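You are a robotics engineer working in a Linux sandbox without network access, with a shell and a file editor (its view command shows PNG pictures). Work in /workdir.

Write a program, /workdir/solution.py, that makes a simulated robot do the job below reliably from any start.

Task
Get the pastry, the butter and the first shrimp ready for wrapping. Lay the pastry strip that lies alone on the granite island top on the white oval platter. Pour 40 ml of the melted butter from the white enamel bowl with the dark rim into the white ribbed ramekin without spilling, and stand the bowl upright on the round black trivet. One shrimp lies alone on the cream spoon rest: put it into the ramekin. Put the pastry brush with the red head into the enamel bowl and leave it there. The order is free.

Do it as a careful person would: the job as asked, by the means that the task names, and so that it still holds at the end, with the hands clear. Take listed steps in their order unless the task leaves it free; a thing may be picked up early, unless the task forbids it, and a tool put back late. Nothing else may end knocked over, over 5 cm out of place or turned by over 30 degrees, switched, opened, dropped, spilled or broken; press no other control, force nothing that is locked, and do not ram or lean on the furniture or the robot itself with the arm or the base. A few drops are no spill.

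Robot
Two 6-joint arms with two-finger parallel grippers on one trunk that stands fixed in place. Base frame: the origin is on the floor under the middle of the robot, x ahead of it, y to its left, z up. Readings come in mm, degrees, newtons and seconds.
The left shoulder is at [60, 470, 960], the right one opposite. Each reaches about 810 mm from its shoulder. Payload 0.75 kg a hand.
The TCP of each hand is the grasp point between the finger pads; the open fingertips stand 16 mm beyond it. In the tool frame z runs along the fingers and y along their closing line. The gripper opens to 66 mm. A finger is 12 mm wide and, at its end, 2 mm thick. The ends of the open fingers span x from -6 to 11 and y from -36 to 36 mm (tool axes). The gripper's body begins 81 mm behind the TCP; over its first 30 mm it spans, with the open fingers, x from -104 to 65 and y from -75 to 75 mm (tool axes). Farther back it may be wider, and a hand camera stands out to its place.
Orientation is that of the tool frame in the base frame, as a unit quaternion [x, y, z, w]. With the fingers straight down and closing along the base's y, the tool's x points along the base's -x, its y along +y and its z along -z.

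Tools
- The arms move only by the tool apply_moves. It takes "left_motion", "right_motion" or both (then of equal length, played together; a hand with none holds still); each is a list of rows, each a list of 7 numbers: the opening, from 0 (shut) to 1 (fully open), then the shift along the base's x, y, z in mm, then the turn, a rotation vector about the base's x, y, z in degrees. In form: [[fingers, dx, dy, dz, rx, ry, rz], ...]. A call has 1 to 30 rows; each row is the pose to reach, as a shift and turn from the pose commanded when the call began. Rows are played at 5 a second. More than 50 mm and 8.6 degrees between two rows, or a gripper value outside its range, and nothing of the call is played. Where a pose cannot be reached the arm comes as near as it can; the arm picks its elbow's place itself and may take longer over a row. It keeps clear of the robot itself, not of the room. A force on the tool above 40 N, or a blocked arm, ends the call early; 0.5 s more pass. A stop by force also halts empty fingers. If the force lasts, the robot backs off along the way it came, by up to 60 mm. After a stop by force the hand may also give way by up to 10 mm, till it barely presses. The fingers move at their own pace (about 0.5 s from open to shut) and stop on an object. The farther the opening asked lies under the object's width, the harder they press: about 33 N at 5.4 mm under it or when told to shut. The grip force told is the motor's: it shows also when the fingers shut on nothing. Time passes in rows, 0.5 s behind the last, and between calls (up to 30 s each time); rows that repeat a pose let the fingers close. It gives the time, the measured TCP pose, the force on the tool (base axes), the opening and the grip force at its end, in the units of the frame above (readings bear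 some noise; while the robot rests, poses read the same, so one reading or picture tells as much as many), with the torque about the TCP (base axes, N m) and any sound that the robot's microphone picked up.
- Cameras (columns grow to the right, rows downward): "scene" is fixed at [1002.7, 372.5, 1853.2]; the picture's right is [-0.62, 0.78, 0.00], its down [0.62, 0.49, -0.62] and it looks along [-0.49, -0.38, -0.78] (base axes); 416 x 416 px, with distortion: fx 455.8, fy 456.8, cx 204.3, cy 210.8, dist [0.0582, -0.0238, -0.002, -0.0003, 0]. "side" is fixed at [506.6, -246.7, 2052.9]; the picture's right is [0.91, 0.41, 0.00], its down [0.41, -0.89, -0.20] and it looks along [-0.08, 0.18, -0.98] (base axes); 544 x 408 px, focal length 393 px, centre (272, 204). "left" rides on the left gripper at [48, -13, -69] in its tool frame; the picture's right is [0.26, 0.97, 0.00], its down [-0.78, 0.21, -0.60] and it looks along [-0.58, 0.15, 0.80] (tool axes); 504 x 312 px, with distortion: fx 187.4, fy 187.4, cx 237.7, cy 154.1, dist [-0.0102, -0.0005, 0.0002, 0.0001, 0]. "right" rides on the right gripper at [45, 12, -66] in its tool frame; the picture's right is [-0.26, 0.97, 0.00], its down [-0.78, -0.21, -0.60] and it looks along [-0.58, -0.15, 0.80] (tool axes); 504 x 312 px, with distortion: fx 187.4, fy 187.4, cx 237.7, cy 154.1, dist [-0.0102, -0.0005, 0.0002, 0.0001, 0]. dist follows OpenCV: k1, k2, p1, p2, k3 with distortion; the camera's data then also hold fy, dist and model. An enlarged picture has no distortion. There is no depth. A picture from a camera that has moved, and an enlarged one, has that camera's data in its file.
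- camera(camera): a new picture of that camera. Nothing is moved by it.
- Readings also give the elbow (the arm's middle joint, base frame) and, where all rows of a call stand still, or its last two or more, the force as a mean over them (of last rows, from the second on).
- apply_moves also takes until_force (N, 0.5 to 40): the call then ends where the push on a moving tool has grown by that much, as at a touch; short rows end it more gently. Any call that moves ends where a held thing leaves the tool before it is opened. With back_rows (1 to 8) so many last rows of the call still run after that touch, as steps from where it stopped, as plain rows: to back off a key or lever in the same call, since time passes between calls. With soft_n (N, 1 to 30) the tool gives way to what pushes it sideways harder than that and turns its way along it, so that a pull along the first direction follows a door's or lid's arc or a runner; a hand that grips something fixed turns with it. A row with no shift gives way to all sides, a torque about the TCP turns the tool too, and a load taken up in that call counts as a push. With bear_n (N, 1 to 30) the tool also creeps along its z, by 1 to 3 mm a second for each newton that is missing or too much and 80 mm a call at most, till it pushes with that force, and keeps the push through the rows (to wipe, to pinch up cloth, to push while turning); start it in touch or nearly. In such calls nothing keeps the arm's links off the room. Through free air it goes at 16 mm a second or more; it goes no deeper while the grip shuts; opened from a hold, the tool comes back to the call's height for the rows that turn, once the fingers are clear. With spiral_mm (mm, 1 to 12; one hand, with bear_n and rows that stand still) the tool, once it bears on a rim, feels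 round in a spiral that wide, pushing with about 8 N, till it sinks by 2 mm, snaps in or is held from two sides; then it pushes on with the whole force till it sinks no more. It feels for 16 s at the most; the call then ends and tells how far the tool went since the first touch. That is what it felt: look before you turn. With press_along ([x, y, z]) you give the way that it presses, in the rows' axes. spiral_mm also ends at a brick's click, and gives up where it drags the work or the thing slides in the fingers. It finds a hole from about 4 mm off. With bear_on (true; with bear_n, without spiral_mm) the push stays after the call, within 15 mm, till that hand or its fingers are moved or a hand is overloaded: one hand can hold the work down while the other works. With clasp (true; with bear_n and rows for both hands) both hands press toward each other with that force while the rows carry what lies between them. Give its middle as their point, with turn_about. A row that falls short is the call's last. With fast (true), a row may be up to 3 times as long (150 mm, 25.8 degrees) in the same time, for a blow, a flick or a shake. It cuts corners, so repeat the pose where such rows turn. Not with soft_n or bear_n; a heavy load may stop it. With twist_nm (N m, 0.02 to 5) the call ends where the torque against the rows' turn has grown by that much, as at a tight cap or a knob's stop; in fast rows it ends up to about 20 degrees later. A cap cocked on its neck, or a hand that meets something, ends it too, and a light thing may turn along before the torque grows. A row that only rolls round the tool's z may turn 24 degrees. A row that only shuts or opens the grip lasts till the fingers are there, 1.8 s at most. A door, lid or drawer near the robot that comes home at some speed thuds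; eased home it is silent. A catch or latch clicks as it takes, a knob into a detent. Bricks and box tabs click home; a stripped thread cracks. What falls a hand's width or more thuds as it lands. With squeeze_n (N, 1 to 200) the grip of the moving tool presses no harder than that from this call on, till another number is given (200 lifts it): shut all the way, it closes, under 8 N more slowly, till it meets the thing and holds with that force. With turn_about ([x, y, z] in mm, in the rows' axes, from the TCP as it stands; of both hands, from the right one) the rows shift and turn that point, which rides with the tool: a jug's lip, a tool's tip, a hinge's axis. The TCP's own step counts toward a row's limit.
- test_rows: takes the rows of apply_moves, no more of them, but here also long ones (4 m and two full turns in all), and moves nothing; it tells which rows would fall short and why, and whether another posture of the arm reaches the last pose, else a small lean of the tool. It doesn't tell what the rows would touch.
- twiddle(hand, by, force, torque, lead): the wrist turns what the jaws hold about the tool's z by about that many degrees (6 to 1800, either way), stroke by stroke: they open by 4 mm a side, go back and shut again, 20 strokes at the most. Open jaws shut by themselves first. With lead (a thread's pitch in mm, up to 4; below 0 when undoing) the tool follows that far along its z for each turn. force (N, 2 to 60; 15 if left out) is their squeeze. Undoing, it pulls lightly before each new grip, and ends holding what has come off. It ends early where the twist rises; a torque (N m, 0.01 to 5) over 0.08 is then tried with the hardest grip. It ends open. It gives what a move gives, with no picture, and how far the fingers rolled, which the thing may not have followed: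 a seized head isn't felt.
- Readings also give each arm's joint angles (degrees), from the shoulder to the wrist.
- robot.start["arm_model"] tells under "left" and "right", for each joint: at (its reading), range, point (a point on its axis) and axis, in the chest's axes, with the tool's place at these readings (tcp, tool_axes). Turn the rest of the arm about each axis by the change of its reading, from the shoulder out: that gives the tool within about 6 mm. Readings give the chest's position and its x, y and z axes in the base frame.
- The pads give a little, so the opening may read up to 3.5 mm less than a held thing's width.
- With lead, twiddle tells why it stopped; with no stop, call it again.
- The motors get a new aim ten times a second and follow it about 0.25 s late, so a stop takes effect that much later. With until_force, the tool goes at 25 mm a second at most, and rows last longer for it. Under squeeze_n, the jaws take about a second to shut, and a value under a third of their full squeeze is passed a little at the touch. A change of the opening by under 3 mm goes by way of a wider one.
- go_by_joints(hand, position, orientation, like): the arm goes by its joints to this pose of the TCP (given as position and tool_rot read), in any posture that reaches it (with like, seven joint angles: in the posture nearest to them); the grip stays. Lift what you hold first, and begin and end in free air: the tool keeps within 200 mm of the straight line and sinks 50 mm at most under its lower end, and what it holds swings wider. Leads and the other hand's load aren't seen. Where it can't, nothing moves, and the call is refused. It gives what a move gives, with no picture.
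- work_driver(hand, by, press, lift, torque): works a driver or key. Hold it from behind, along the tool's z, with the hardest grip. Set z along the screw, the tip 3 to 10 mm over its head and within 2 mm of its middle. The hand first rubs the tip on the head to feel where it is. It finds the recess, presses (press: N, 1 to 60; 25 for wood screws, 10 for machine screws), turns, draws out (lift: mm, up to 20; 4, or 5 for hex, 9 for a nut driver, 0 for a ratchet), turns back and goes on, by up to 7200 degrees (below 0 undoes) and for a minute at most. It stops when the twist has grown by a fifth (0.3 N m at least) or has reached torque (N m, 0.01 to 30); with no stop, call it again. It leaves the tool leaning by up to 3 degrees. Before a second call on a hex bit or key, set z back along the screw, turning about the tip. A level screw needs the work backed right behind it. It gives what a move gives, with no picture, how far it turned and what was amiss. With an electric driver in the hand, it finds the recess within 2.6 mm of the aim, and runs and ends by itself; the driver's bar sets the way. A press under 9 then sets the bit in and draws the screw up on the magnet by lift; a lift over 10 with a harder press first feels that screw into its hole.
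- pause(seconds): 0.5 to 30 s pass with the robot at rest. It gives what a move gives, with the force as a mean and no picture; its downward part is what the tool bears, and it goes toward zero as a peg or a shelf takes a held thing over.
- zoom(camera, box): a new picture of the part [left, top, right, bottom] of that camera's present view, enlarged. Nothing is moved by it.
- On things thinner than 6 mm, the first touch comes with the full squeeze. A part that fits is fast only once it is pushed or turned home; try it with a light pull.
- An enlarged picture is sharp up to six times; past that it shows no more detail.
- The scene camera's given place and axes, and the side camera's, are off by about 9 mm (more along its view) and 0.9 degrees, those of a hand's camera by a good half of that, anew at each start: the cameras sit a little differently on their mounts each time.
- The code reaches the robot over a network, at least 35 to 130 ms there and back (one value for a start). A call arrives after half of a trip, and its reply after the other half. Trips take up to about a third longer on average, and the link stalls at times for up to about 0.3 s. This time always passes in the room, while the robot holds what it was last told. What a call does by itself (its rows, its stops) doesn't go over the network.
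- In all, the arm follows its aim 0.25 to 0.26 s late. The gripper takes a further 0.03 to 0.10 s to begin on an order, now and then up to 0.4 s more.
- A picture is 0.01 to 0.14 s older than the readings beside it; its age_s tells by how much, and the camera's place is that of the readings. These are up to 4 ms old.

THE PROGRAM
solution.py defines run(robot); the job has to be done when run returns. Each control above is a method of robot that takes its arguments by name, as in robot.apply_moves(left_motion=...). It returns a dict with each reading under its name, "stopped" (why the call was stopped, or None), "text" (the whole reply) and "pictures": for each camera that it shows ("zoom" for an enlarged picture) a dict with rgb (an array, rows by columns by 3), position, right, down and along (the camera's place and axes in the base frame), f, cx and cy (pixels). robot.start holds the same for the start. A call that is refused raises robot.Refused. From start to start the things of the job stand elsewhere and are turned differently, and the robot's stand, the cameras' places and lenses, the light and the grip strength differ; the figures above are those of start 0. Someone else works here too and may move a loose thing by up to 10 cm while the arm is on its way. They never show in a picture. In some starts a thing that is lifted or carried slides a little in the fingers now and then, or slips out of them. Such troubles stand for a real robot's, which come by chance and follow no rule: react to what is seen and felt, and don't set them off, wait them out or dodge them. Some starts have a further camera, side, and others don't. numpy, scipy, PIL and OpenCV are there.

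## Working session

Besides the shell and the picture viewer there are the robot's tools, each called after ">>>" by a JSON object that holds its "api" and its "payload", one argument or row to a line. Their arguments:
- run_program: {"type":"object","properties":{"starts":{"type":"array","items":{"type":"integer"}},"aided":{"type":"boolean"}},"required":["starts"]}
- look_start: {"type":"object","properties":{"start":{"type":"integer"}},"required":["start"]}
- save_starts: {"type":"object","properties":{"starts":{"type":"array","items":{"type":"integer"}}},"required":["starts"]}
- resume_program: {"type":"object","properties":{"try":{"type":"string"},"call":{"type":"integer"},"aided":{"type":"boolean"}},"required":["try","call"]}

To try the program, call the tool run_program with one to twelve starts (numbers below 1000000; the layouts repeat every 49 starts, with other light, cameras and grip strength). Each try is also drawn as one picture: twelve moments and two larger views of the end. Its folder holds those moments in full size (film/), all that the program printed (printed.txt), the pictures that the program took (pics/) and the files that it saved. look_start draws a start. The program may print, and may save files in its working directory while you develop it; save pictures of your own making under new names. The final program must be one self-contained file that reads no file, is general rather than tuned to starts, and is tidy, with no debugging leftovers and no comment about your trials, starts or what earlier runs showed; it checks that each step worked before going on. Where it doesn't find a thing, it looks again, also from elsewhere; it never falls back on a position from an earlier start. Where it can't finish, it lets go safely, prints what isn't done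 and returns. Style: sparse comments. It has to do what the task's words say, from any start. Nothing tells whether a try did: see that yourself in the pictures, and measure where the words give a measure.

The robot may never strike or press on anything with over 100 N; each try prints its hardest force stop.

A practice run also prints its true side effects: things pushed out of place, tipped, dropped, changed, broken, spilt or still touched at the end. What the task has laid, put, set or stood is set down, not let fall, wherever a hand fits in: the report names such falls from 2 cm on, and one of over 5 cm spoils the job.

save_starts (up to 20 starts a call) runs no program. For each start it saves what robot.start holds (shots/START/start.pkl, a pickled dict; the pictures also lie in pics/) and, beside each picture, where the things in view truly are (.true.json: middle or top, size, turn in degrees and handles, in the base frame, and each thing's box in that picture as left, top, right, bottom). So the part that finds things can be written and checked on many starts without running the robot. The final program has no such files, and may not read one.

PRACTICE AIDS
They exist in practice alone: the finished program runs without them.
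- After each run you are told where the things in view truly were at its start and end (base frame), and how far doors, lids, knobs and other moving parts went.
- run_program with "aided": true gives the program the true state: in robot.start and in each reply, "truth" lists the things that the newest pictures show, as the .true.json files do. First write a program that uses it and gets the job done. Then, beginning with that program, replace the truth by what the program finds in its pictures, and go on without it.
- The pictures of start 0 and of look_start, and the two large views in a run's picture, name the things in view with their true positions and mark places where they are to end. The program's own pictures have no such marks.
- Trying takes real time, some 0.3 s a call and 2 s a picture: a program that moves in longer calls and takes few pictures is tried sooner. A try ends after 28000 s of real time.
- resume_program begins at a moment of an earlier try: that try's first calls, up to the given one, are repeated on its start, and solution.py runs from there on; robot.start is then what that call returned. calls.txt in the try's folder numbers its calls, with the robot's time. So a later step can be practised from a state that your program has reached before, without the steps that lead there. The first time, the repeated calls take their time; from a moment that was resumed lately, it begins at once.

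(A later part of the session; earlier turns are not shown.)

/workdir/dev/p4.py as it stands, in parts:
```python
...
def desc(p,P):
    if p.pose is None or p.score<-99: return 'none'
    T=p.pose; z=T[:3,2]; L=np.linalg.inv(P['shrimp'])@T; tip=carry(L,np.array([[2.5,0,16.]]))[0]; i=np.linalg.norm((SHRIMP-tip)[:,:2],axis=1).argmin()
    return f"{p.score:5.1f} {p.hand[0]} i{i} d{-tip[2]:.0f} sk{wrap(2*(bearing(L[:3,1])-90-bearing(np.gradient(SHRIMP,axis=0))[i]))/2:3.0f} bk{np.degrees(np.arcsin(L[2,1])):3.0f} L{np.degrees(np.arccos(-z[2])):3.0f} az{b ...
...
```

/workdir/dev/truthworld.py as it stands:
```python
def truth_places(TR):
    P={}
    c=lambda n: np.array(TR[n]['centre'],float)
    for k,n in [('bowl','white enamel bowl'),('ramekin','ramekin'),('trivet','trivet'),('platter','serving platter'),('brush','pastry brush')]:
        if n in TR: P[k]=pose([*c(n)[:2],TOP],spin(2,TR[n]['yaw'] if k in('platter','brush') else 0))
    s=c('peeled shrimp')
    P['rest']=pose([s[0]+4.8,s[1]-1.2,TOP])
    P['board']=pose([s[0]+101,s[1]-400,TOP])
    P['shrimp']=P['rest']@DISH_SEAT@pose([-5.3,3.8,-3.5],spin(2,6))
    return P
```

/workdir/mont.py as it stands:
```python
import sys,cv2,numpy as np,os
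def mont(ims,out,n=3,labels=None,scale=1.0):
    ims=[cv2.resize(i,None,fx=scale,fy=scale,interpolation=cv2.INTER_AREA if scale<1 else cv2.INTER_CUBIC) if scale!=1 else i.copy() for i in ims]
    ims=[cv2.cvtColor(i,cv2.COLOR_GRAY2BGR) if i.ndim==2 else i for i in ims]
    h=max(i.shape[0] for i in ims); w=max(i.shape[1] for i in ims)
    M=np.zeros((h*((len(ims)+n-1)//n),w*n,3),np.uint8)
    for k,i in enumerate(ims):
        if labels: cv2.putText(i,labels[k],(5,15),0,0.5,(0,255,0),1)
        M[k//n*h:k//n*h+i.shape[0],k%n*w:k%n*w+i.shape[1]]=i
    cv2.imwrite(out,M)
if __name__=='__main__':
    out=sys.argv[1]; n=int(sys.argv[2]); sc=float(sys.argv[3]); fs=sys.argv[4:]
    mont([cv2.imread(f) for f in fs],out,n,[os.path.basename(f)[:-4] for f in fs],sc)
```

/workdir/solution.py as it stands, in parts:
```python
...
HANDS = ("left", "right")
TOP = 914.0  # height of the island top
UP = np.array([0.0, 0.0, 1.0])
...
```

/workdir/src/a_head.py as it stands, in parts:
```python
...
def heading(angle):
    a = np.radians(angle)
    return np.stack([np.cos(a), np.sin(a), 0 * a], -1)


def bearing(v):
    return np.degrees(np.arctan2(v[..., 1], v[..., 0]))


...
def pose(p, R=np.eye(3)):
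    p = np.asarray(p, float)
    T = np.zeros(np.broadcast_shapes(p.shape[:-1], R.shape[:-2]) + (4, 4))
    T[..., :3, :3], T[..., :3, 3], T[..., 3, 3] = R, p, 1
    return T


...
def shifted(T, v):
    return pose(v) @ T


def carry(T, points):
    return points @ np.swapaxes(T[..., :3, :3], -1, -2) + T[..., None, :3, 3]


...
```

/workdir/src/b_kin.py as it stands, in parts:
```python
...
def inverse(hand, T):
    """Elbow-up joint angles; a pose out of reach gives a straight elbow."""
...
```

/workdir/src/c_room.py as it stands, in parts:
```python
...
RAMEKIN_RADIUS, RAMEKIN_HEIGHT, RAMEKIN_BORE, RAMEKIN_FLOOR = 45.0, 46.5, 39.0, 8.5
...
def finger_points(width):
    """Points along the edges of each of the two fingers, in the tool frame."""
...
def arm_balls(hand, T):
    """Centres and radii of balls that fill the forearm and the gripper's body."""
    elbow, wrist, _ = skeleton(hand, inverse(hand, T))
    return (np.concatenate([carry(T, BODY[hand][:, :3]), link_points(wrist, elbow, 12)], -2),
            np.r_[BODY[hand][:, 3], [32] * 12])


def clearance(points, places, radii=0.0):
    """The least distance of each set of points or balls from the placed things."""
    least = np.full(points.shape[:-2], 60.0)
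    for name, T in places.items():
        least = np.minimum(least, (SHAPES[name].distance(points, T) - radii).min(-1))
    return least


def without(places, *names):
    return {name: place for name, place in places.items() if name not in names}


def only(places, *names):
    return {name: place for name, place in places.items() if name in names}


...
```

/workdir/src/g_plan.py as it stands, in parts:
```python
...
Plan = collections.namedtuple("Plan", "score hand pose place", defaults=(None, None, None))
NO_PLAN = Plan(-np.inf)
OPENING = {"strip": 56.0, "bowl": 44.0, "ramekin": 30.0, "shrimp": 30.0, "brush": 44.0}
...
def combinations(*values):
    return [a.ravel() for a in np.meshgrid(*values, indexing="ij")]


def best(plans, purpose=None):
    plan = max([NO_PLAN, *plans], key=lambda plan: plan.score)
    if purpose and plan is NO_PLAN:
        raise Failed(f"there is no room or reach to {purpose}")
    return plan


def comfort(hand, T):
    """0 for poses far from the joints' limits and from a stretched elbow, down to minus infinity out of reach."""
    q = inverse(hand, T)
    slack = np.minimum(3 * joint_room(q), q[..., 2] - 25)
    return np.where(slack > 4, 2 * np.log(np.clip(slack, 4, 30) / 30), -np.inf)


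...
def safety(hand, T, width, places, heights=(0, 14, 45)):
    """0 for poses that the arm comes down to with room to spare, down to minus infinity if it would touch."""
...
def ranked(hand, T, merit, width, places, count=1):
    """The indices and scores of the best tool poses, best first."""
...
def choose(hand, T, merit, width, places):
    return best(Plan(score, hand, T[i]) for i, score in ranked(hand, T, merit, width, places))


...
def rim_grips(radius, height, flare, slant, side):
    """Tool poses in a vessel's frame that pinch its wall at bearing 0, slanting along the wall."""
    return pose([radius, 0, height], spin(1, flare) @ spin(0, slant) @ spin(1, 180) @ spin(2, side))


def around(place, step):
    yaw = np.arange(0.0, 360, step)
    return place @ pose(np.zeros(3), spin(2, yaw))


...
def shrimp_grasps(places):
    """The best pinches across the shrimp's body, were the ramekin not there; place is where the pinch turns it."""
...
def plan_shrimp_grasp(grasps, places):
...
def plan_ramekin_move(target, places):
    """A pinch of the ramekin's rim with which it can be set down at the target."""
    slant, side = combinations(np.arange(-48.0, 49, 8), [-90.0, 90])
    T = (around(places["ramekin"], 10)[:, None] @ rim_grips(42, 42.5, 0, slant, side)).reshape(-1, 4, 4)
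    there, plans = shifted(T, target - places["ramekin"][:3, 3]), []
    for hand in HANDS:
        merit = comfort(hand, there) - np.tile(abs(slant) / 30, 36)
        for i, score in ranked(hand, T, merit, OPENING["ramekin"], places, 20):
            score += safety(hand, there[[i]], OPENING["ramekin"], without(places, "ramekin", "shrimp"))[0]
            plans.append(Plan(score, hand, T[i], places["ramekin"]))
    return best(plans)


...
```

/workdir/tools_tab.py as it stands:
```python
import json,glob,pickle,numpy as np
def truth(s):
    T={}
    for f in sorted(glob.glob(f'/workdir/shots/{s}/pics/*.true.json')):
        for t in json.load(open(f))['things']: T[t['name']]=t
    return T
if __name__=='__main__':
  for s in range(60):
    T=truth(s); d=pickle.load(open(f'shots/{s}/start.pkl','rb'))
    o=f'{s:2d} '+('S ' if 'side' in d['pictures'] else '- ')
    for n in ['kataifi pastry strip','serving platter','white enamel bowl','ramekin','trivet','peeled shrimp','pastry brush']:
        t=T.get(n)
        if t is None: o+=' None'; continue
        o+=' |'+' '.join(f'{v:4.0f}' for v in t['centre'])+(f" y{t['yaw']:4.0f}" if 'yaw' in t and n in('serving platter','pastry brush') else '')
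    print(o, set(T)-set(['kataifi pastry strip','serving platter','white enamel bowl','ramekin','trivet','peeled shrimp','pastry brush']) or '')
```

```bash
cd /workdir/dev && cat > p7.py <<'E'
from p4 import desc
from lib import *
from tools_tab import truth
exec(open('truthworld.py').read())
for s in map(int,sys.argv[1:]):
    P=truth_places(truth(s)); rm=P['ramekin'][:3,3]; P['bowl']=shifted(P['trivet'],[0,0,18])
    G=shrimp_grasps(P); print(s,len(G),desc(plan_shrimp_grasp(G,without(P,'ramekin')),P))
    for r,a in [(38,120),(38,180),(38,255),(80,255),(100,120),(100,255)]:
        m=plan_ramekin_move(rm+r*heading(a),P); print(r,a,desc(plan_shrimp_grasp(G,dict(P,ramekin=pose(rm+r*heading(a)))),P)[:50],m.score,m.hand,m.pose is not None and (np.degrees(np.arccos(-m.pose[2,2])).round(),bearing(m.pose[:3,3]-rm).round(),inverse(m.hand,m.pose).round()))
E
python3 p7.py 0 6
```

```text
Traceback (most recent call last):
  File "/workdir/dev/p7.py", line 7, in <module>
    G=shrimp_grasps(P); print(s,len(G),desc(plan_shrimp_grasp(G,without(P,'ramekin')),P))
                                       ~~~~^^^^^^^^^^^^^^^^^^^^^^^^^^^^^^^^^^^^^^^^^^^^^
  File "/workdir/dev/p4.py", line 7, in desc
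    return f"{p.score:5.1f} {p.hand[0]} i{i} d{-tip[2]:.0f} sk{wrap(2*(bearing(L[:3,1])-90-bearing(np.gradient(SHRIMP,axis=0))[i]))/2:3.0f} bk{np.degrees(np.arcsin(L[2,1])):3.0f} L{np.degrees(np.arccos(-z[2])):3.0f} az{bearing(z):4.0f} x{T[2,0]:4.1f} e{ease(p.hand,T):3.0f} sp{spare(p.hand,T[None],30,without(P,'shrimp'))[0]:4.1f}"
                                                                                                                                                                                                                                                             ^^^^
NameError: name 'ease' is not defined. Did you mean: 'False'?
```

```bash
cd /workdir/dev && sed -i 's/e{ease(p.hand,T):3.0f}/q3={inverse(p.hand,T)[2]:3.0f}/' p4.py && python3 p7.py 0 6
```

```text
0 9 -11.1 l i3 d0 sk-32 bk -8 L 61 az -15 x-0.9 q3= 31 sp-22.0
38 120 none -inf None False
38 180 -15.3 l i9 d-0 sk 16 bk 16 L 54 az -37 x-0.6 q3= 3 -inf None False
38 255 -15.3 l i9 d-0 sk 16 bk 16 L 54 az -37 x-0.6 q3= 3 -inf None False
80 255 -11.1 l i3 d0 sk-32 bk -8 L 61 az -15 x-0.9 q3= 31 -inf None False
100 120 none -inf None False
100 255 -11.1 l i3 d0 sk-32 bk -8 L 61 az -15 x-0.9 q3= 31 -inf None False
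6 56  -4.3 r i4 d2 sk 16 bk -0 L 58 az  35 x-0.8 q3= 35 sp-19.0
38 120 none -inf None False
38 180 none -inf None False
38 255 none -6.454087447200159 right (np.float64(40.0), np.float64(-40.0), array([ 31.,  51.,  37.,  15.,  54., 156.]))
80 255 none -6.551650833552252 right (np.float64(40.0), np.float64(-40.0), array([ 31.,  51.,  37.,  15.,  54., 156.]))
100 120  -4.3 r i4 d2 sk 16 bk -0 L 58 az  35 x-0.8 q3= 35 -inf None False
100 255  -6.1 r i3 d0 sk  8 bk -0 L 57 az  23 x-0.8 q3= 33 -6.143802475397955 right (np.float64(40.0), np.float64(-40.0), array([ 31.,  51.,  37.,  15.,  54., 156.]))
```

```bash
cd /workdir/dev && cat > p8.py <<'E'
from lib import *
from tools_tab import truth
exec(open('truthworld.py').read())
def why(hand,T,w,P):
    c,r=arm_balls(hand,T); f=carry(T,np.concatenate(finger_points(w)))
    o=f'q3={inverse(hand,T)[2]:.0f} q6={inverse(hand,T)[5]:.0f} x{T[2,0]:.1f} table {(c[:,2]-r).min()-TOP:.0f}'
    for n in P:
        a,b=clearance(f,only(P,n)),clearance(c,only(P,n),r)
        if min(a,b)<12: o+=f' {n} f{a:.1f} b{b:.1f}'
    return o
if __name__=='__main__':
  for s in map(int,sys.argv[1:]):
    P=truth_places(truth(s)); rm=P['ramekin'][:3,3]; P['bowl']=shifted(P['trivet'],[0,0,18])
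    slant, side = combinations(np.arange(-56.0, 57, 4), [-90.0, 90])
    T = (around(P["ramekin"], 10)[:, None] @ rim_grips(42, 42.5, 0, slant, side)).reshape(-1, 4, 4); sl=np.tile(slant,36)
    for h in HANDS:
        c=comfort(h,T); m=c-abs(sl)/10
        for i in np.argsort(-m)[:8]: print(s,h,sl[i],bearing(T[i,:3,3]-rm).round(),c[i].round(1),why(h,T[i],30,P))
E
python3 p8.py 0 6
```

```text
0 left -52.0 60.0 -0.1 q3=53 q6=-20 x-0.8 table 36 ramekin f-3.0 b32.7
0 left 52.0 -150.0 -0.1 q3=53 q6=-143 x0.8 table 14 bowl f19.5 b-4.4 ramekin f-1.0 b32.2
0 left 52.0 -150.0 -0.1 q3=53 q6=37 x-0.8 table 36 bowl f19.1 b-4.3 ramekin f-3.0 b32.7
0 left 52.0 -140.0 -0.2 q3=53 q6=14 x-0.8 table 36 bowl f14.1 b-8.5 ramekin f-3.0 b32.7
0 left -52.0 70.0 -0.2 q3=53 q6=139 x0.8 table 14 ramekin f-1.0 b32.2
0 left -52.0 70.0 -0.2 q3=53 q6=-41 x-0.8 table 36 ramekin f-3.0 b32.7
0 left 48.0 -150.0 -0.6 q3=47 q6=31 x-0.7 table 43 bowl f19.5 b-6.0 ramekin f-2.0 b34.5
0 left 48.0 -150.0 -0.6 q3=47 q6=-149 x0.7 table 25 bowl f19.8 b-6.0 ramekin f1.5 b34.6
0 right 52.0 -60.0 -0.1 q3=53 q6=20 x-0.8 table 36 bowl f48.3 b7.5 ramekin f-3.0 b32.7
0 right -52.0 150.0 -0.1 q3=53 q6=-37 x-0.8 table 36 bowl f15.3 b-9.8 ramekin f-3.0 b32.7
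0 right -52.0 150.0 -0.1 q3=53 q6=143 x0.8 table 14 bowl f16.5 b-21.1 ramekin f-1.0 b32.2 trivet f36.7 b-4.0
0 right -52.0 140.0 -0.2 q3=53 q6=-14 x-0.8 table 36 bowl f28.6 b-10.1 ramekin f-3.0 b32.7
0 right 52.0 -70.0 -0.2 q3=53 q6=-139 x0.8 table 14 bowl f48.8 b-19.9 ramekin f-1.0 b32.2 trivet f53.3 b-4.0
0 right 52.0 -70.0 -0.2 q3=53 q6=41 x-0.8 table 36 bowl f48.8 b-3.4 ramekin f-3.0 b32.7
0 right -48.0 150.0 -0.6 q3=47 q6=-31 x-0.7 table 43 bowl f15.8 b-10.7 ramekin f-2.0 b34.5
0 right -48.0 150.0 -0.6 q3=47 q6=149 x0.7 table 25 bowl f16.4 b-19.9 ramekin f1.5 b34.6 trivet f39.9 b6.5
6 left -56.0 60.0 -1.6 q3=39 q6=154 x0.8 table 4 ramekin f-2.0 b29.9
6 left -56.0 60.0 -1.6 q3=39 q6=-26 x-0.8 table 30 ramekin f-3.0 b30.2
6 left 56.0 -150.0 -1.6 q3=38 q6=-150 x0.8 table 4 bowl f19.1 b-6.0 ramekin f-2.0 b29.9
6 left 56.0 -150.0 -1.6 q3=38 q6=30 x-0.8 table 30 bowl f19.0 b-6.2 ramekin f-3.0 b30.2
6 left 56.0 -140.0 -1.9 q3=37 q6=7 x-0.8 table 30 bowl f14.2 b-10.5 ramekin f-3.0 b30.2
6 left -56.0 70.0 -2.0 q3=36 q6=-44 x-0.8 table 30 ramekin f-3.0 b30.2
6 left -56.0 70.0 -2.0 q3=36 q6=136 x0.8 table 4 ramekin f-2.0 b29.9
6 left -56.0 50.0 -2.1 q3=36 q6=-2 x-0.8 table 30 ramekin f-3.0 b30.2
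6 right 40.0 -70.0 -0.3 q3=51 q6=24 x-0.6 table 56 bowl f47.2 b11.2 ramekin f1.1 b41.1
6 right 40.0 -70.0 -0.3 q3=51 q6=-156 x0.6 table 45 bowl f48.6 b-15.6 ramekin f4.3 b40.2
6 right -40.0 150.0 -0.3 q3=51 q6=149 x0.6 table 45 bowl f16.7 b-19.5 ramekin f4.3 b40.2
6 right -40.0 150.0 -0.3 q3=51 q6=-31 x-0.6 table 56 bowl f16.0 b-5.8 ramekin f1.1 b41.1
6 right -40.0 140.0 -0.3 q3=51 q6=-15 x-0.6 table 56 bowl f27.1 b-4.0 ramekin f1.1 b41.1
6 right 40.0 -80.0 -0.4 q3=50 q6=-141 x0.6 table 45 bowl f44.6 b-5.0 ramekin f4.3 b40.2
6 right 40.0 -80.0 -0.4 q3=50 q6=39 x-0.6 table 56 bowl f43.2 b6.2 ramekin f1.1 b41.1
6 right 40.0 -60.0 -0.4 q3=50 q6=7 x-0.6 table 56 ramekin f1.1 b41.1
```

```bash
cd /workdir && python3 - <<'E'
s=open('src/g_plan.py').read()
a=s.index('    slant, side = combinations(np.arange(-48.0, 49, 8)'); b=s.index('        for i, score in ranked(hand, T, merit, OPENING["ramekin"]')
s=s[:a]+'''    slant, side, depth = combinations(np.arange(-52.0, 53, 4), [-90.0, 90], [4.0, 1, -2])
    grips = rim_grips(42, RAMEKIN_HEIGHT, 0, slant, side)
    grips[:, :3, 3] += grips[:, :3, 2] * [0, 9, 0] - depth[:, None] * UP
    T = (around(places["ramekin"], 10)[:, None] @ grips).reshape(-1, 4, 4)
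    there, plans = shifted(T, target - places["ramekin"][:3, 3]), []
    for hand in HANDS:
        merit = comfort(hand, there) - np.tile(abs(slant) / 40 + (4 - depth) / 4, 36)
'''+s[b:]
s=s.replace('''OPENING["ramekin"], places, 20):
            score += safety(hand, there[[i]], OPENING["ramekin"], without(places, "ramekin", "shrimp"))[0]
            plans.append(Plan(score, hand, T[i], places["ramekin"]))''','''OPENING["ramekin"], places, 20):
            plans.append(Plan(score, hand, T[i], places["ramekin"]))''')
s=s.replace('''        merit = comfort(hand, there) - np.tile(abs(slant) / 40 + (4 - depth) / 4, 36)
        for i, score in ranked(hand, T, merit, OPENING["ramekin"], places, 20):
            plans.append(Plan(score, hand, T[i], places["ramekin"]))
''','''        merit = -np.tile(abs(slant) / 40 + (4 - depth) / 4, 36)
        merit = merit + comfort(hand, there) + comfort(hand, T)
        free = np.isfinite(merit)
        merit[free] += safety(hand, there[free], OPENING["ramekin"], without(places, "ramekin", "shrimp"), [0])
        plans.append(choose(hand, T, merit, OPENING["ramekin"], places)._replace(place=places["ramekin"]))
''').replace("merit = merit + comfort(hand, there) + comfort(hand, T)","merit = merit + comfort(hand, there)")
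s=s.replace("if purpose and plan is NO_PLAN:","if purpose and plan.pose is None and plan.place is None:")
open('src/g_plan.py','w').write(s)
E
cd dev; python3 p7.py 0 6 3
```

```text
0 9 -11.1 l i3 d0 sk-32 bk -8 L 61 az -15 x-0.9 q3= 31 sp-22.0
38 120 none -6.411518622769881 left (np.float64(48.0), np.float64(51.0), array([-40.,  50.,  42.,  11.,  41., -15.]))
38 180 -15.3 l i9 d-0 sk 16 bk 16 L 54 az -37 x-0.6 q3= 3 -6.317135442628432 left (np.float64(48.0), np.float64(51.0), array([-40.,  50.,  42.,  11.,  41., -15.]))
38 255 -15.3 l i9 d-0 sk 16 bk 16 L 54 az -37 x-0.6 q3= 3 -7.602455811380416 right (np.float64(44.0), np.float64(-52.0), array([39., 54., 32., -9., 51., 12.]))
80 255 -11.1 l i3 d0 sk-32 bk -8 L 61 az -15 x-0.9 q3= 31 -10.730156618046037 right (np.float64(52.0), np.float64(-30.0), array([ 35.,  54.,  37.,  19.,  40., -24.]))
100 120 none -6.554892132872912 left (np.float64(48.0), np.float64(-151.0), array([-38.,  52.,  39., -31.,  51.,  44.]))
100 255 -11.1 l i3 d0 sk-32 bk -8 L 61 az -15 x-0.9 q3= 31 -9.035874086307755 right (np.float64(52.0), np.float64(-30.0), array([ 35.,  54.,  37.,  19.,  40., -24.]))
6 56  -4.3 r i4 d2 sk 16 bk -0 L 58 az  35 x-0.8 q3= 35 sp-19.0
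38 120 none -4.865844044102182 right (np.float64(44.0), np.float64(-52.0), array([35., 43., 53., -6., 40.,  8.]))
38 180 none -13.636822945424619 right (np.float64(40.0), np.float64(-32.0), array([ 31.,  54.,  30.,  14.,  58., -22.]))
38 255 none -4.4328345130210245 right (np.float64(40.0), np.float64(-52.0), array([35., 46., 46., -5., 48.,  7.]))
80 255 none -5.360199200425766 right (np.float64(36.0), np.float64(-63.0), array([ 37.,  49.,  39., -12.,  58.,  21.]))
100 120  -4.3 r i4 d2 sk 16 bk -0 L 58 az  35 x-0.8 q3= 35 -5.350599485381387 right (np.float64(44.0), np.float64(-52.0), array([35., 43., 53., -6., 40.,  8.]))
100 255  -6.1 r i3 d0 sk  8 bk -0 L 57 az  23 x-0.8 q3= 33 -5.4706183109156745 right (np.float64(44.0), np.float64(-32.0), array([ 31.,  50.,  41.,  18.,  49., -26.]))
3 228  -1.2 r i5 d2 sk  0 bk -0 L 55 az  34 x-0.8 q3= 53 sp-14.0
38 120  -9.5 r i5 d2 sk 16 bk -0 L 49 az  46 x-0.7 q3= 42 -3.213660310200622 right (np.float64(36.0), np.float64(-43.0), array([36., 39., 57.,  3., 48., -5.]))
38 180  -7.9 r i4 d0 sk -8 bk  8 L 52 az  23 x-0.8 q3= 47 -5.4717286345538865 right (np.float64(24.0), np.float64(-75.0), array([  41.,   46.,   40.,  -13.,   73., -148.]))
38 255  -7.0 r i6 d2 sk-16 bk -0 L 49 az  33 x-0.7 q3= 38 -2.140037396633489 right (np.float64(28.0), np.float64(-54.0), array([38., 44., 47., -4., 62.,  9.]))
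80 255  -2.2 r i4 d2 sk -8 bk -0 L 55 az  15 x-0.8 q3= 46 -2.4739294501467413 right (np.float64(24.0), np.float64(-65.0), array([39., 46., 41., -8., 70., 21.]))
100 120  -1.2 r i5 d2 sk  0 bk -0 L 55 az  34 x-0.8 q3= 53 -4.112050484024005 right (np.float64(40.0), np.float64(-32.0), array([ 34.,  40.,  58.,  15.,  44., -23.]))
100 255  -1.4 r i4 d2 sk  8 bk -0 L 56 az  28 x-0.8 q3= 56 -2.4980313570140433 right (np.float64(28.0), np.float64(-54.0), array([38., 44., 47., -4., 62.,  9.]))
```

```bash
cd /workdir && ls -la . src dev && wc -l src/*.py && cat mk.sh && cat src/a_head.py src/b_kin.py src/c_room.py
```

```text
.:
total 92
drwxr-xr-x 10 agent agent  4096 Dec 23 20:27 .
drwxr-xr-x 22 root  root   4096 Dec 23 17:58 ..
drwxr-xr-x  2 agent agent  4096 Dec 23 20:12 __pycache__
drwxr-xr-x  2 agent agent  4096 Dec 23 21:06 dev
-rwxr-xr-x  1 agent agent   160 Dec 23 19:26 mk.sh
-rw-r--r--  1 agent agent   797 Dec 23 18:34 mont.py
drwxr-xr-x  3 agent agent  4096 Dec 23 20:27 old
drwxr-xr-x  2 agent agent  4096 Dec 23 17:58 pics
drwxr-xr-x 29 agent agent  4096 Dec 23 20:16 runs
drwxr-xr-x 62 agent agent  4096 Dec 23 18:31 shots
-rw-r--r--  1 agent agent 31276 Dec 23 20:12 solution.py
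drwxr-xr-x  2 agent agent  4096 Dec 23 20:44 src
drwxr-xr-x  3 agent agent  4096 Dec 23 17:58 start0
-rw-r--r--  1 agent agent   732 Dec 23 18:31 tools_mont.py
-rw-r--r--  1 agent agent   860 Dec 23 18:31 tools_tab.py

dev:
total 228
drwxr-xr-x  2 agent agent 4096 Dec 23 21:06 .
drwxr-xr-x 10 agent agent 4096 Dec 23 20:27 ..
-rw-r--r--  1 agent agent 2139 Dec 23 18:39 base.py
-rw-r--r--  1 agent agent 1090 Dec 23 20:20 carve.py
-rw-r--r--  1 agent agent 1137 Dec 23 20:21 carve2.py
-rw-r--r--  1 agent agent 2784 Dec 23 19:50 common.py
-rw-r--r--  1 agent agent  806 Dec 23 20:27 ds.py
-rw-r--r--  1 agent agent 1877 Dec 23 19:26 fake.py
-rw-r--r--  1 agent agent 1902 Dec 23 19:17 lib.py
-rw-r--r--  1 agent agent 1664 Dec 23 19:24 p1.py
-rw-r--r--  1 agent agent  871 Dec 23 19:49 p2.py
-rw-r--r--  1 agent agent 1291 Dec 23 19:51 p3.py
-rw-r--r--  1 agent agent 1602 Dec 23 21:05 p4.py
-rw-r--r--  1 agent agent  730 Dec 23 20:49 p5.py
-rw-r--r--  1 agent agent 1596 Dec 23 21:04 p6.py
-rw-r--r--  1 agent agent  669 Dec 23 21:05 p7.py
-rw-r--r--  1 agent agent  944 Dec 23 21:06 p8.py
-rw-r--r--  1 agent agent  612 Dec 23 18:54 t1.py
-rw-r--r--  1 agent agent  592 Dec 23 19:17 t10.py
-rw-r--r--  1 agent agent  519 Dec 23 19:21 t11.py
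-rw-r--r--  1 agent agent  169 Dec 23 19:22 t12.py
-rw-r--r--  1 agent agent 1143 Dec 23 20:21 t13.py
-rw-r--r--  1 agent agent 1666 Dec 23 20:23 t14.py
-rw-r--r--  1 agent agent  913 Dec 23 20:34 t15.py
-rw-r--r--  1 agent agent 1347 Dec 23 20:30 t16.py
-rw-r--r--  1 agent agent 2288 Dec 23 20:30 t17.py
-rw-r--r--  1 agent agent  805 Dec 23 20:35 t18.py
-rw-r--r--  1 agent agent 1739 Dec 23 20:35 t19.py
-rw-r--r--  1 agent agent 2660 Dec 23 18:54 t2.py
-rw-r--r--  1 agent agent 1965 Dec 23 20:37 t20.py
-rw-r--r--  1 agent agent  816 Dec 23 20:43 t21.py
-rw-r--r--  1 agent agent  440 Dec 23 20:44 t22.py
-rw-r--r--  1 agent agent 2285 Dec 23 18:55 t3.py
-rw-r--r--  1 agent agent 1121 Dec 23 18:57 t4.py
-rw-r--r--  1 agent agent  561 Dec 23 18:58 t5.py
-rw-r--r--  1 agent agent 1551 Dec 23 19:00 t6.py
-rw-r--r--  1 agent agent  518 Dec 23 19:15 t7.py
-rw-r--r--  1 agent agent 1527 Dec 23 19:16 t8.py
-rw-r--r--  1 agent agent 1900 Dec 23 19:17 t9.py
-rw-r--r--  1 agent agent  520 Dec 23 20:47 truthworld.py
-rw-r--r--  1 agent agent 3131 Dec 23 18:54 v0.py
-rw-r--r--  1 agent agent  219 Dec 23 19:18 v1.py
-rw-r--r--  1 agent agent  399 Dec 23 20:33 v10.py
-rw-r--r--  1 agent agent  661 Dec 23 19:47 v2.py
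-rw-r--r--  1 agent agent  517 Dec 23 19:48 v3.py
-rw-r--r--  1 agent agent  616 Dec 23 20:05 v4.py
-rw-r--r--  1 agent agent  260 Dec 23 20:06 v5.py
-rw-r--r--  1 agent agent  566 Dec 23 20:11 v6.py
-rw-r--r--  1 agent agent  593 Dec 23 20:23 v7.py
-rw-r--r--  1 agent agent  106 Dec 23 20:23 v8.py
-rw-r--r--  1 agent agent  615 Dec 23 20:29 v9.py
-rw-r--r--  1 agent agent 4982 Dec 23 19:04 x1.py
-rw-r--r--  1 agent agent 3835 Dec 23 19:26 x2.py
-rw-r--r--  1 agent agent 4991 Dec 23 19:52 x3.py
-rw-r--r--  1 agent agent 1268 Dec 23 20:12 x4.py

src:
total 76
drwxr-xr-x  2 agent agent  4096 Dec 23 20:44 .
drwxr-xr-x 10 agent agent  4096 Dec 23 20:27 ..
-rw-r--r--  1 agent agent  2304 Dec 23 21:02 a_head.py
-rw-r--r--  1 agent agent  2150 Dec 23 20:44 b_kin.py
-rw-r--r--  1 agent agent  5865 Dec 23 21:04 c_room.py
-rw-r--r--  1 agent agent 10526 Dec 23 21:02 d_view.py
-rw-r--r--  1 agent agent 12074 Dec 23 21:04 e_sight.py
-rw-r--r--  1 agent agent 11363 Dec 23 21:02 f_rig.py
-rw-r--r--  1 agent agent 14390 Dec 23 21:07 g_plan.py
   88 src/a_head.py
   52 src/b_kin.py
  131 src/c_room.py
  235 src/d_view.py
  227 src/e_sight.py
  242 src/f_rig.py
  291 src/g_plan.py
 1266 total
#!/bin/sh
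cat /workdir/src/[a-y]_*.py /workdir/dev/truthworld.py /workdir/dev/common.py "$@" > /workdir/solution.py; python3 -m py_compile /workdir/solution.py
"""Lays the pastry on the platter, pours the butter, puts shrimp and brush in their places.

Units are mm and degrees, in the base frame. Poses are 4 x 4 matrices.
"""
import collections
import copy
import itertools

import cv2
import numpy as np
from scipy.optimize import least_squares
from scipy.spatial import cKDTree
from scipy.spatial.transform import Rotation

HANDS = ("left", "right")
TOP = 914.0  # height of the island top
MIDDLE = np.array([500.0, -70.0, TOP])  # of the part of it that the arms reach
UP = np.array([0.0, 0.0, 1.0])


class Failed(Exception):
    """A step that cannot be completed."""


def unit(v):
    return v / np.linalg.norm(v, axis=-1, keepdims=True)


def heading(angle):
    a = np.radians(angle)
    return np.stack([np.cos(a), np.sin(a), 0 * a], -1)


def bearing(v):
    return np.degrees(np.arctan2(v[..., 1], v[..., 0]))


def wrap(angle):
    return (angle + 180) % 360 - 180


def spin(axis, angle):
    """Rotation matrices about a base axis, for any array of angles."""
    a = np.radians(np.asarray(angle, float))
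    i, j = (axis + 1) % 3, (axis + 2) % 3
    R = np.zeros(a.shape + (3, 3))
    R[..., axis, axis] = 1
    R[..., i, i] = R[..., j, j] = np.cos(a)
    R[..., j, i], R[..., i, j] = np.sin(a), -np.sin(a)
    return R


def turn(vector):
    return Rotation.from_rotvec(vector, degrees=True).as_matrix()


def turn_between(R0, R1):
    return Rotation.from_matrix(R1 @ np.swapaxes(R0, -1, -2)).as_rotvec(degrees=True)


def pose(p, R=np.eye(3)):
    p = np.asarray(p, float)
    T = np.zeros(np.broadcast_shapes(p.shape[:-1], R.shape[:-2]) + (4, 4))
    T[..., :3, :3], T[..., :3, 3], T[..., 3, 3] = R, p, 1
    return T


def nudge(x):
    return pose(x[:3], turn(x[3:]))


def shifted(T, v):
    return pose(v) @ T


def carry(T, points):
    return points @ np.swapaxes(T[..., :3, :3], -1, -2) + T[..., None, :3, 3]


def blend(T0, T1, steps):
    s = np.asarray(steps, float)[:, None]
    return pose(T0[:3, 3] + s * (T1[:3, 3] - T0[:3, 3]),
                turn(s * turn_between(T0[:3, :3], T1[:3, :3])) @ T0[:3, :3])


def attitude(azimuth, lean, roll=0.0):
    """Fingers leaning from straight down toward the azimuth, then rolled about themselves."""
    return spin(2, azimuth) @ spin(1, 180 - np.asarray(lean, float)) @ spin(2, roll)


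# ---------------------------------------------------------------- kinematics

SHOULDER = {"left": np.array([60.0, 470, 960]), "right": np.array([60.0, -470, 960])}
MIRROR = {"left": np.array([-1, 1, 1, -1, 1, -1]), "right": np.ones(6)}
UPPER, FORE, WRIST, CRANK = 305.85, 300.0, 200.0, 11.23
JOINT_LOW = np.array([-170, -100, 19, -165, 12, -168])
JOINT_HIGH = np.array([170, 68.5, 170, 165, 123, 168])


def skeleton(hand, q):
    """Elbow, wrist and tool pose at the joint angles q."""
    q = np.asarray(q, float)
    base = spin(2, q[..., 0])
    fore = base @ spin(1, q[..., 1] + q[..., 2])
    R = fore @ spin(2, q[..., 3]) @ spin(1, q[..., 4]) @ spin(2, q[..., 5])
    elbow = SHOULDER[hand] + UPPER * (base @ spin(1, q[..., 1] + CRANK))[..., 2]
    wrist = elbow + FORE * fore[..., 2]
    return elbow, wrist, pose(wrist + WRIST * R[..., 2], R)


def forward(hand, q):
    return skeleton(hand, q)[2]


def inverse(hand, T):
    """Elbow-up joint angles; a pose out of reach gives a straight elbow."""
    w = T[..., :3, 3] - WRIST * T[..., :3, 2] - SHOULDER[hand]
    span = np.linalg.norm(w, axis=-1)
    bend = np.arccos(np.clip((span ** 2 - UPPER ** 2 - FORE ** 2) / (2 * UPPER * FORE), -1, 1))
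    tilt = np.arccos(w[..., 2] / span) - np.arctan2(FORE * np.sin(bend), UPPER + FORE * np.cos(bend))
    q = [bearing(w), np.degrees(tilt) - CRANK, np.degrees(bend) + CRANK]
    M = np.swapaxes(spin(2, q[0]) @ spin(1, q[1] + q[2]), -1, -2) @ T[..., :3, :3]
    q += [np.degrees(np.arctan2(M[..., 1, 2], M[..., 0, 2])),
          np.degrees(np.arccos(np.clip(M[..., 2, 2], -1, 1))),
          np.degrees(np.arctan2(M[..., 2, 1], -M[..., 2, 0]))]
    return np.stack(q, -1)


def joint_room(q):
    return np.minimum(q - JOINT_LOW, JOINT_HIGH - q).min(-1)


def raised(hand, q, height):
    """The joint angles after the shoulder alone has lifted the hand by about that much."""
    reach = np.linalg.norm((forward(hand, q)[..., :3, 3] - SHOULDER[hand])[..., :2], axis=-1)
    return q - np.degrees(height / reach)[..., None] * [0, 1, 0, 0, 0, 0]


def above(hand, T, height):
    return forward(hand, raised(hand, inverse(hand, T), height))


# ---------------------------------------------------------------- shapes and clearances

class Turned:
    """A solid of revolution, given by its (radius, height) outline; squash narrows it along y."""

    def __init__(self, outline, squash=1.0):
        self.outline, self.squash = np.array(outline, float), squash
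        image = np.ones((720, 560), np.uint8)
        cv2.fillPoly(image, [np.round(2 * self.outline + [0, 200]).astype(np.int32)], 0)
        outside, inside = (cv2.distanceTransform(i, cv2.DIST_L2, 5) for i in (image, 1 - image))
        self.table = (outside - inside) / 2

    def distance(self, p):
        r = np.hypot(p[..., 0], p[..., 1] / self.squash)
        rows, columns = np.clip(2 * p[..., 2] + 200.5, 0, 719), np.minimum(2 * r + 0.5, 559)
        return self.table[rows.astype(int), columns.astype(int)] * self.squash ** 0.3

    def skin(self):
        return np.concatenate([ring(r, z, 24) for r, z in self.outline if r]) * [1, self.squash, 1]


class Block:
    def __init__(self, low, high):
        self.low, self.high = np.array(low, np.float32), np.array(high, np.float32)

    def distance(self, p):
        out = np.maximum(self.low - p, p - self.high)
        return np.linalg.norm(np.maximum(out, 0), axis=-1) + np.minimum(out.max(-1), 0)

    def skin(self):
        return np.array(list(itertools.product(*zip(self.low, self.high))), float)


class Solid:
    """A thing's parts; seat is their frame within the thing's frame."""

    def __init__(self, *parts, seat=np.eye(4)):
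        self.parts, self.seat = parts, seat
        self.skins = [carry(seat, part.skin()) for part in parts]
        self.skin = np.concatenate(self.skins)

    def distance(self, points, T):
        T = (T @ self.seat).astype(np.float32)
        local = (points.astype(np.float32) - T[:3, 3]) @ T[:3, :3]
        return np.min([part.distance(local) for part in self.parts], 0)


def ring(radius, z, count=72):
    return radius * heading(np.arange(count) * 360 / count) + [0, 0, z]


BOWL_RIM, BOWL_HEIGHT, BOWL_FLARE = 79.0, 76.0, 13.0
RAMEKIN_RADIUS, RAMEKIN_HEIGHT, RAMEKIN_BORE, RAMEKIN_FLOOR = 45.0, 46.5, 39.0, 8.5
PLATTER_LENGTH, PLATTER_OVAL, PLATTER_HEIGHT, PLATTER_FLOOR = 150.0, 0.69, 28.0, 6.0
TRIVET_RADIUS, TRIVET_HEIGHT = 90.0, 18.0
DISH_RADIUS, DISH_DEPTH, DISH_SEAT = 47.0, 12.5, pose([0, 0, 24], spin(1, -16.6))
BRUSH_LENGTH, BRUSH_HEIGHT = 103.0, 11.0
BOARD_HEIGHT = 38.0

SHAPES = {
    "bowl": Solid(Turned([(0, 0), (40, 0), (51, 11), (60, 24), (68.5, 41), (73, 61), (81, 73), (81, 78), (76, 78),
                          (70, 61), (65, 41), (57, 25), (48, 13), (38, 4), (0, 4)])),
    "ramekin": Solid(Turned([(0, 0), (45, 0), (45, 46.5), (40, 46.5), (39, 8.5), (0, 8.5)])),
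    "platter": Solid(Turned([(0, 0), (105, 0), (150, 24), (150, 28), (146, 28), (103, 6), (0, 6)], PLATTER_OVAL)),
    "trivet": Solid(Turned([(0, 0), (90, 0), (90, 18), (0, 18)])),
    "rest": Solid(Turned([(0, -16), (29, -16), (47.5, -2), (47.5, 0.5), (44.5, 0.5), (28, -12.5), (0, -12.5)]),
                  Block((45, -14, -6), (115, 14, 2)), seat=DISH_SEAT),
    "shrimp": Solid(Block((-29, -22, -7), (8, -3, 7)), Block((2, -8, -7), (21, 33, 7))),
    "brush": Solid(Block((-103, -10, 0), (45, 10, 11)), Block((45, -18, 0), (103, 18, 11))),
    "board": Solid(Block((0, 0, 0), (400, 620, BOARD_HEIGHT))),
}


def finger_points(width):
    """Points along the edges of each of the two fingers, in the tool frame."""
    z = np.r_[16:-44:-3.5, -48:-72:-6]
    low, high, thick = (np.interp(-z, [-16, 20, 55], v) for v in ([-4, -14, -27], [9, 18, 29], [2, 16, 31]))
    middle = (low + high) / 2
    edges = [(low, 0), (middle, 0), (high, 0), (low, thick), (middle, thick), (high, thick)]
    return [np.concatenate([np.c_[x, side * (width / 2 + t + 0 * z), z] for x, t in edges]) for side in (-1, 1)]


def body_balls(hand):
    """Balls (x, y, z, radius) that fill the gripper's body and its two camera mounts."""
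    y = np.linspace(-69, 69, 13)
    rail = [np.c_[np.interp(abs(y), [15, 69], x), y, 0 * y + z, 0 * y + 8]
            for z, ends in ((-77, ([-16, -14], [0, 0], [15, 12])), (-89, ([-31, -16], [28, 14])),
                            (-98, ([-32, -14], [20, 12]))) for x in ends]
    side = 12.5 if hand == "right" else -12.5
    others = [(52, side, -81, 15), (38, side, -87, 8), (-97, -9, -114, 22), (-97, 9, -114, 22), (-76, -9, -122, 20),
              (-76, 9, -122, 20), (-50, 0, -124, 18)] + [(-3, 0, z, 34) for z in range(-120, -201, -20)]
    return np.concatenate(rail + [others])


BODY = {hand: body_balls(hand) for hand in HANDS}


def link_points(start, end, count):
    return start[..., None, :] + np.linspace(0, 1, count)[:, None] * (end - start)[..., None, :]


def arm_balls(hand, T):
    """Centres and radii of balls that fill the forearm and the gripper's body."""
    elbow, wrist, _ = skeleton(hand, inverse(hand, T))
    return (np.concatenate([carry(T, BODY[hand][:, :3]), link_points(wrist, elbow, 12)], -2),
            np.r_[BODY[hand][:, 3], [32] * 12])


def clearance(points, places, radii=0.0):
    """The least distance of each set of points or balls from the placed things."""
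    least = np.full(points.shape[:-2], 60.0)
    for name, T in places.items():
        least = np.minimum(least, (SHAPES[name].distance(points, T) - radii).min(-1))
    return least


def without(places, *names):
    return {name: place for name, place in places.items() if name not in names}


def only(places, *names):
    return {name: place for name, place in places.items() if name in names}


def ground(point, places):
    """The height of the surface on which a thing would lie at that point."""
    z = TOP + np.arange(BOARD_HEIGHT + 1)
    inside = clearance(np.c_[np.tile(point[:2], (len(z), 1)), z][:, None], only(places, "platter", "trivet", "board")) < 0
    return z[inside].max(initial=TOP)
```

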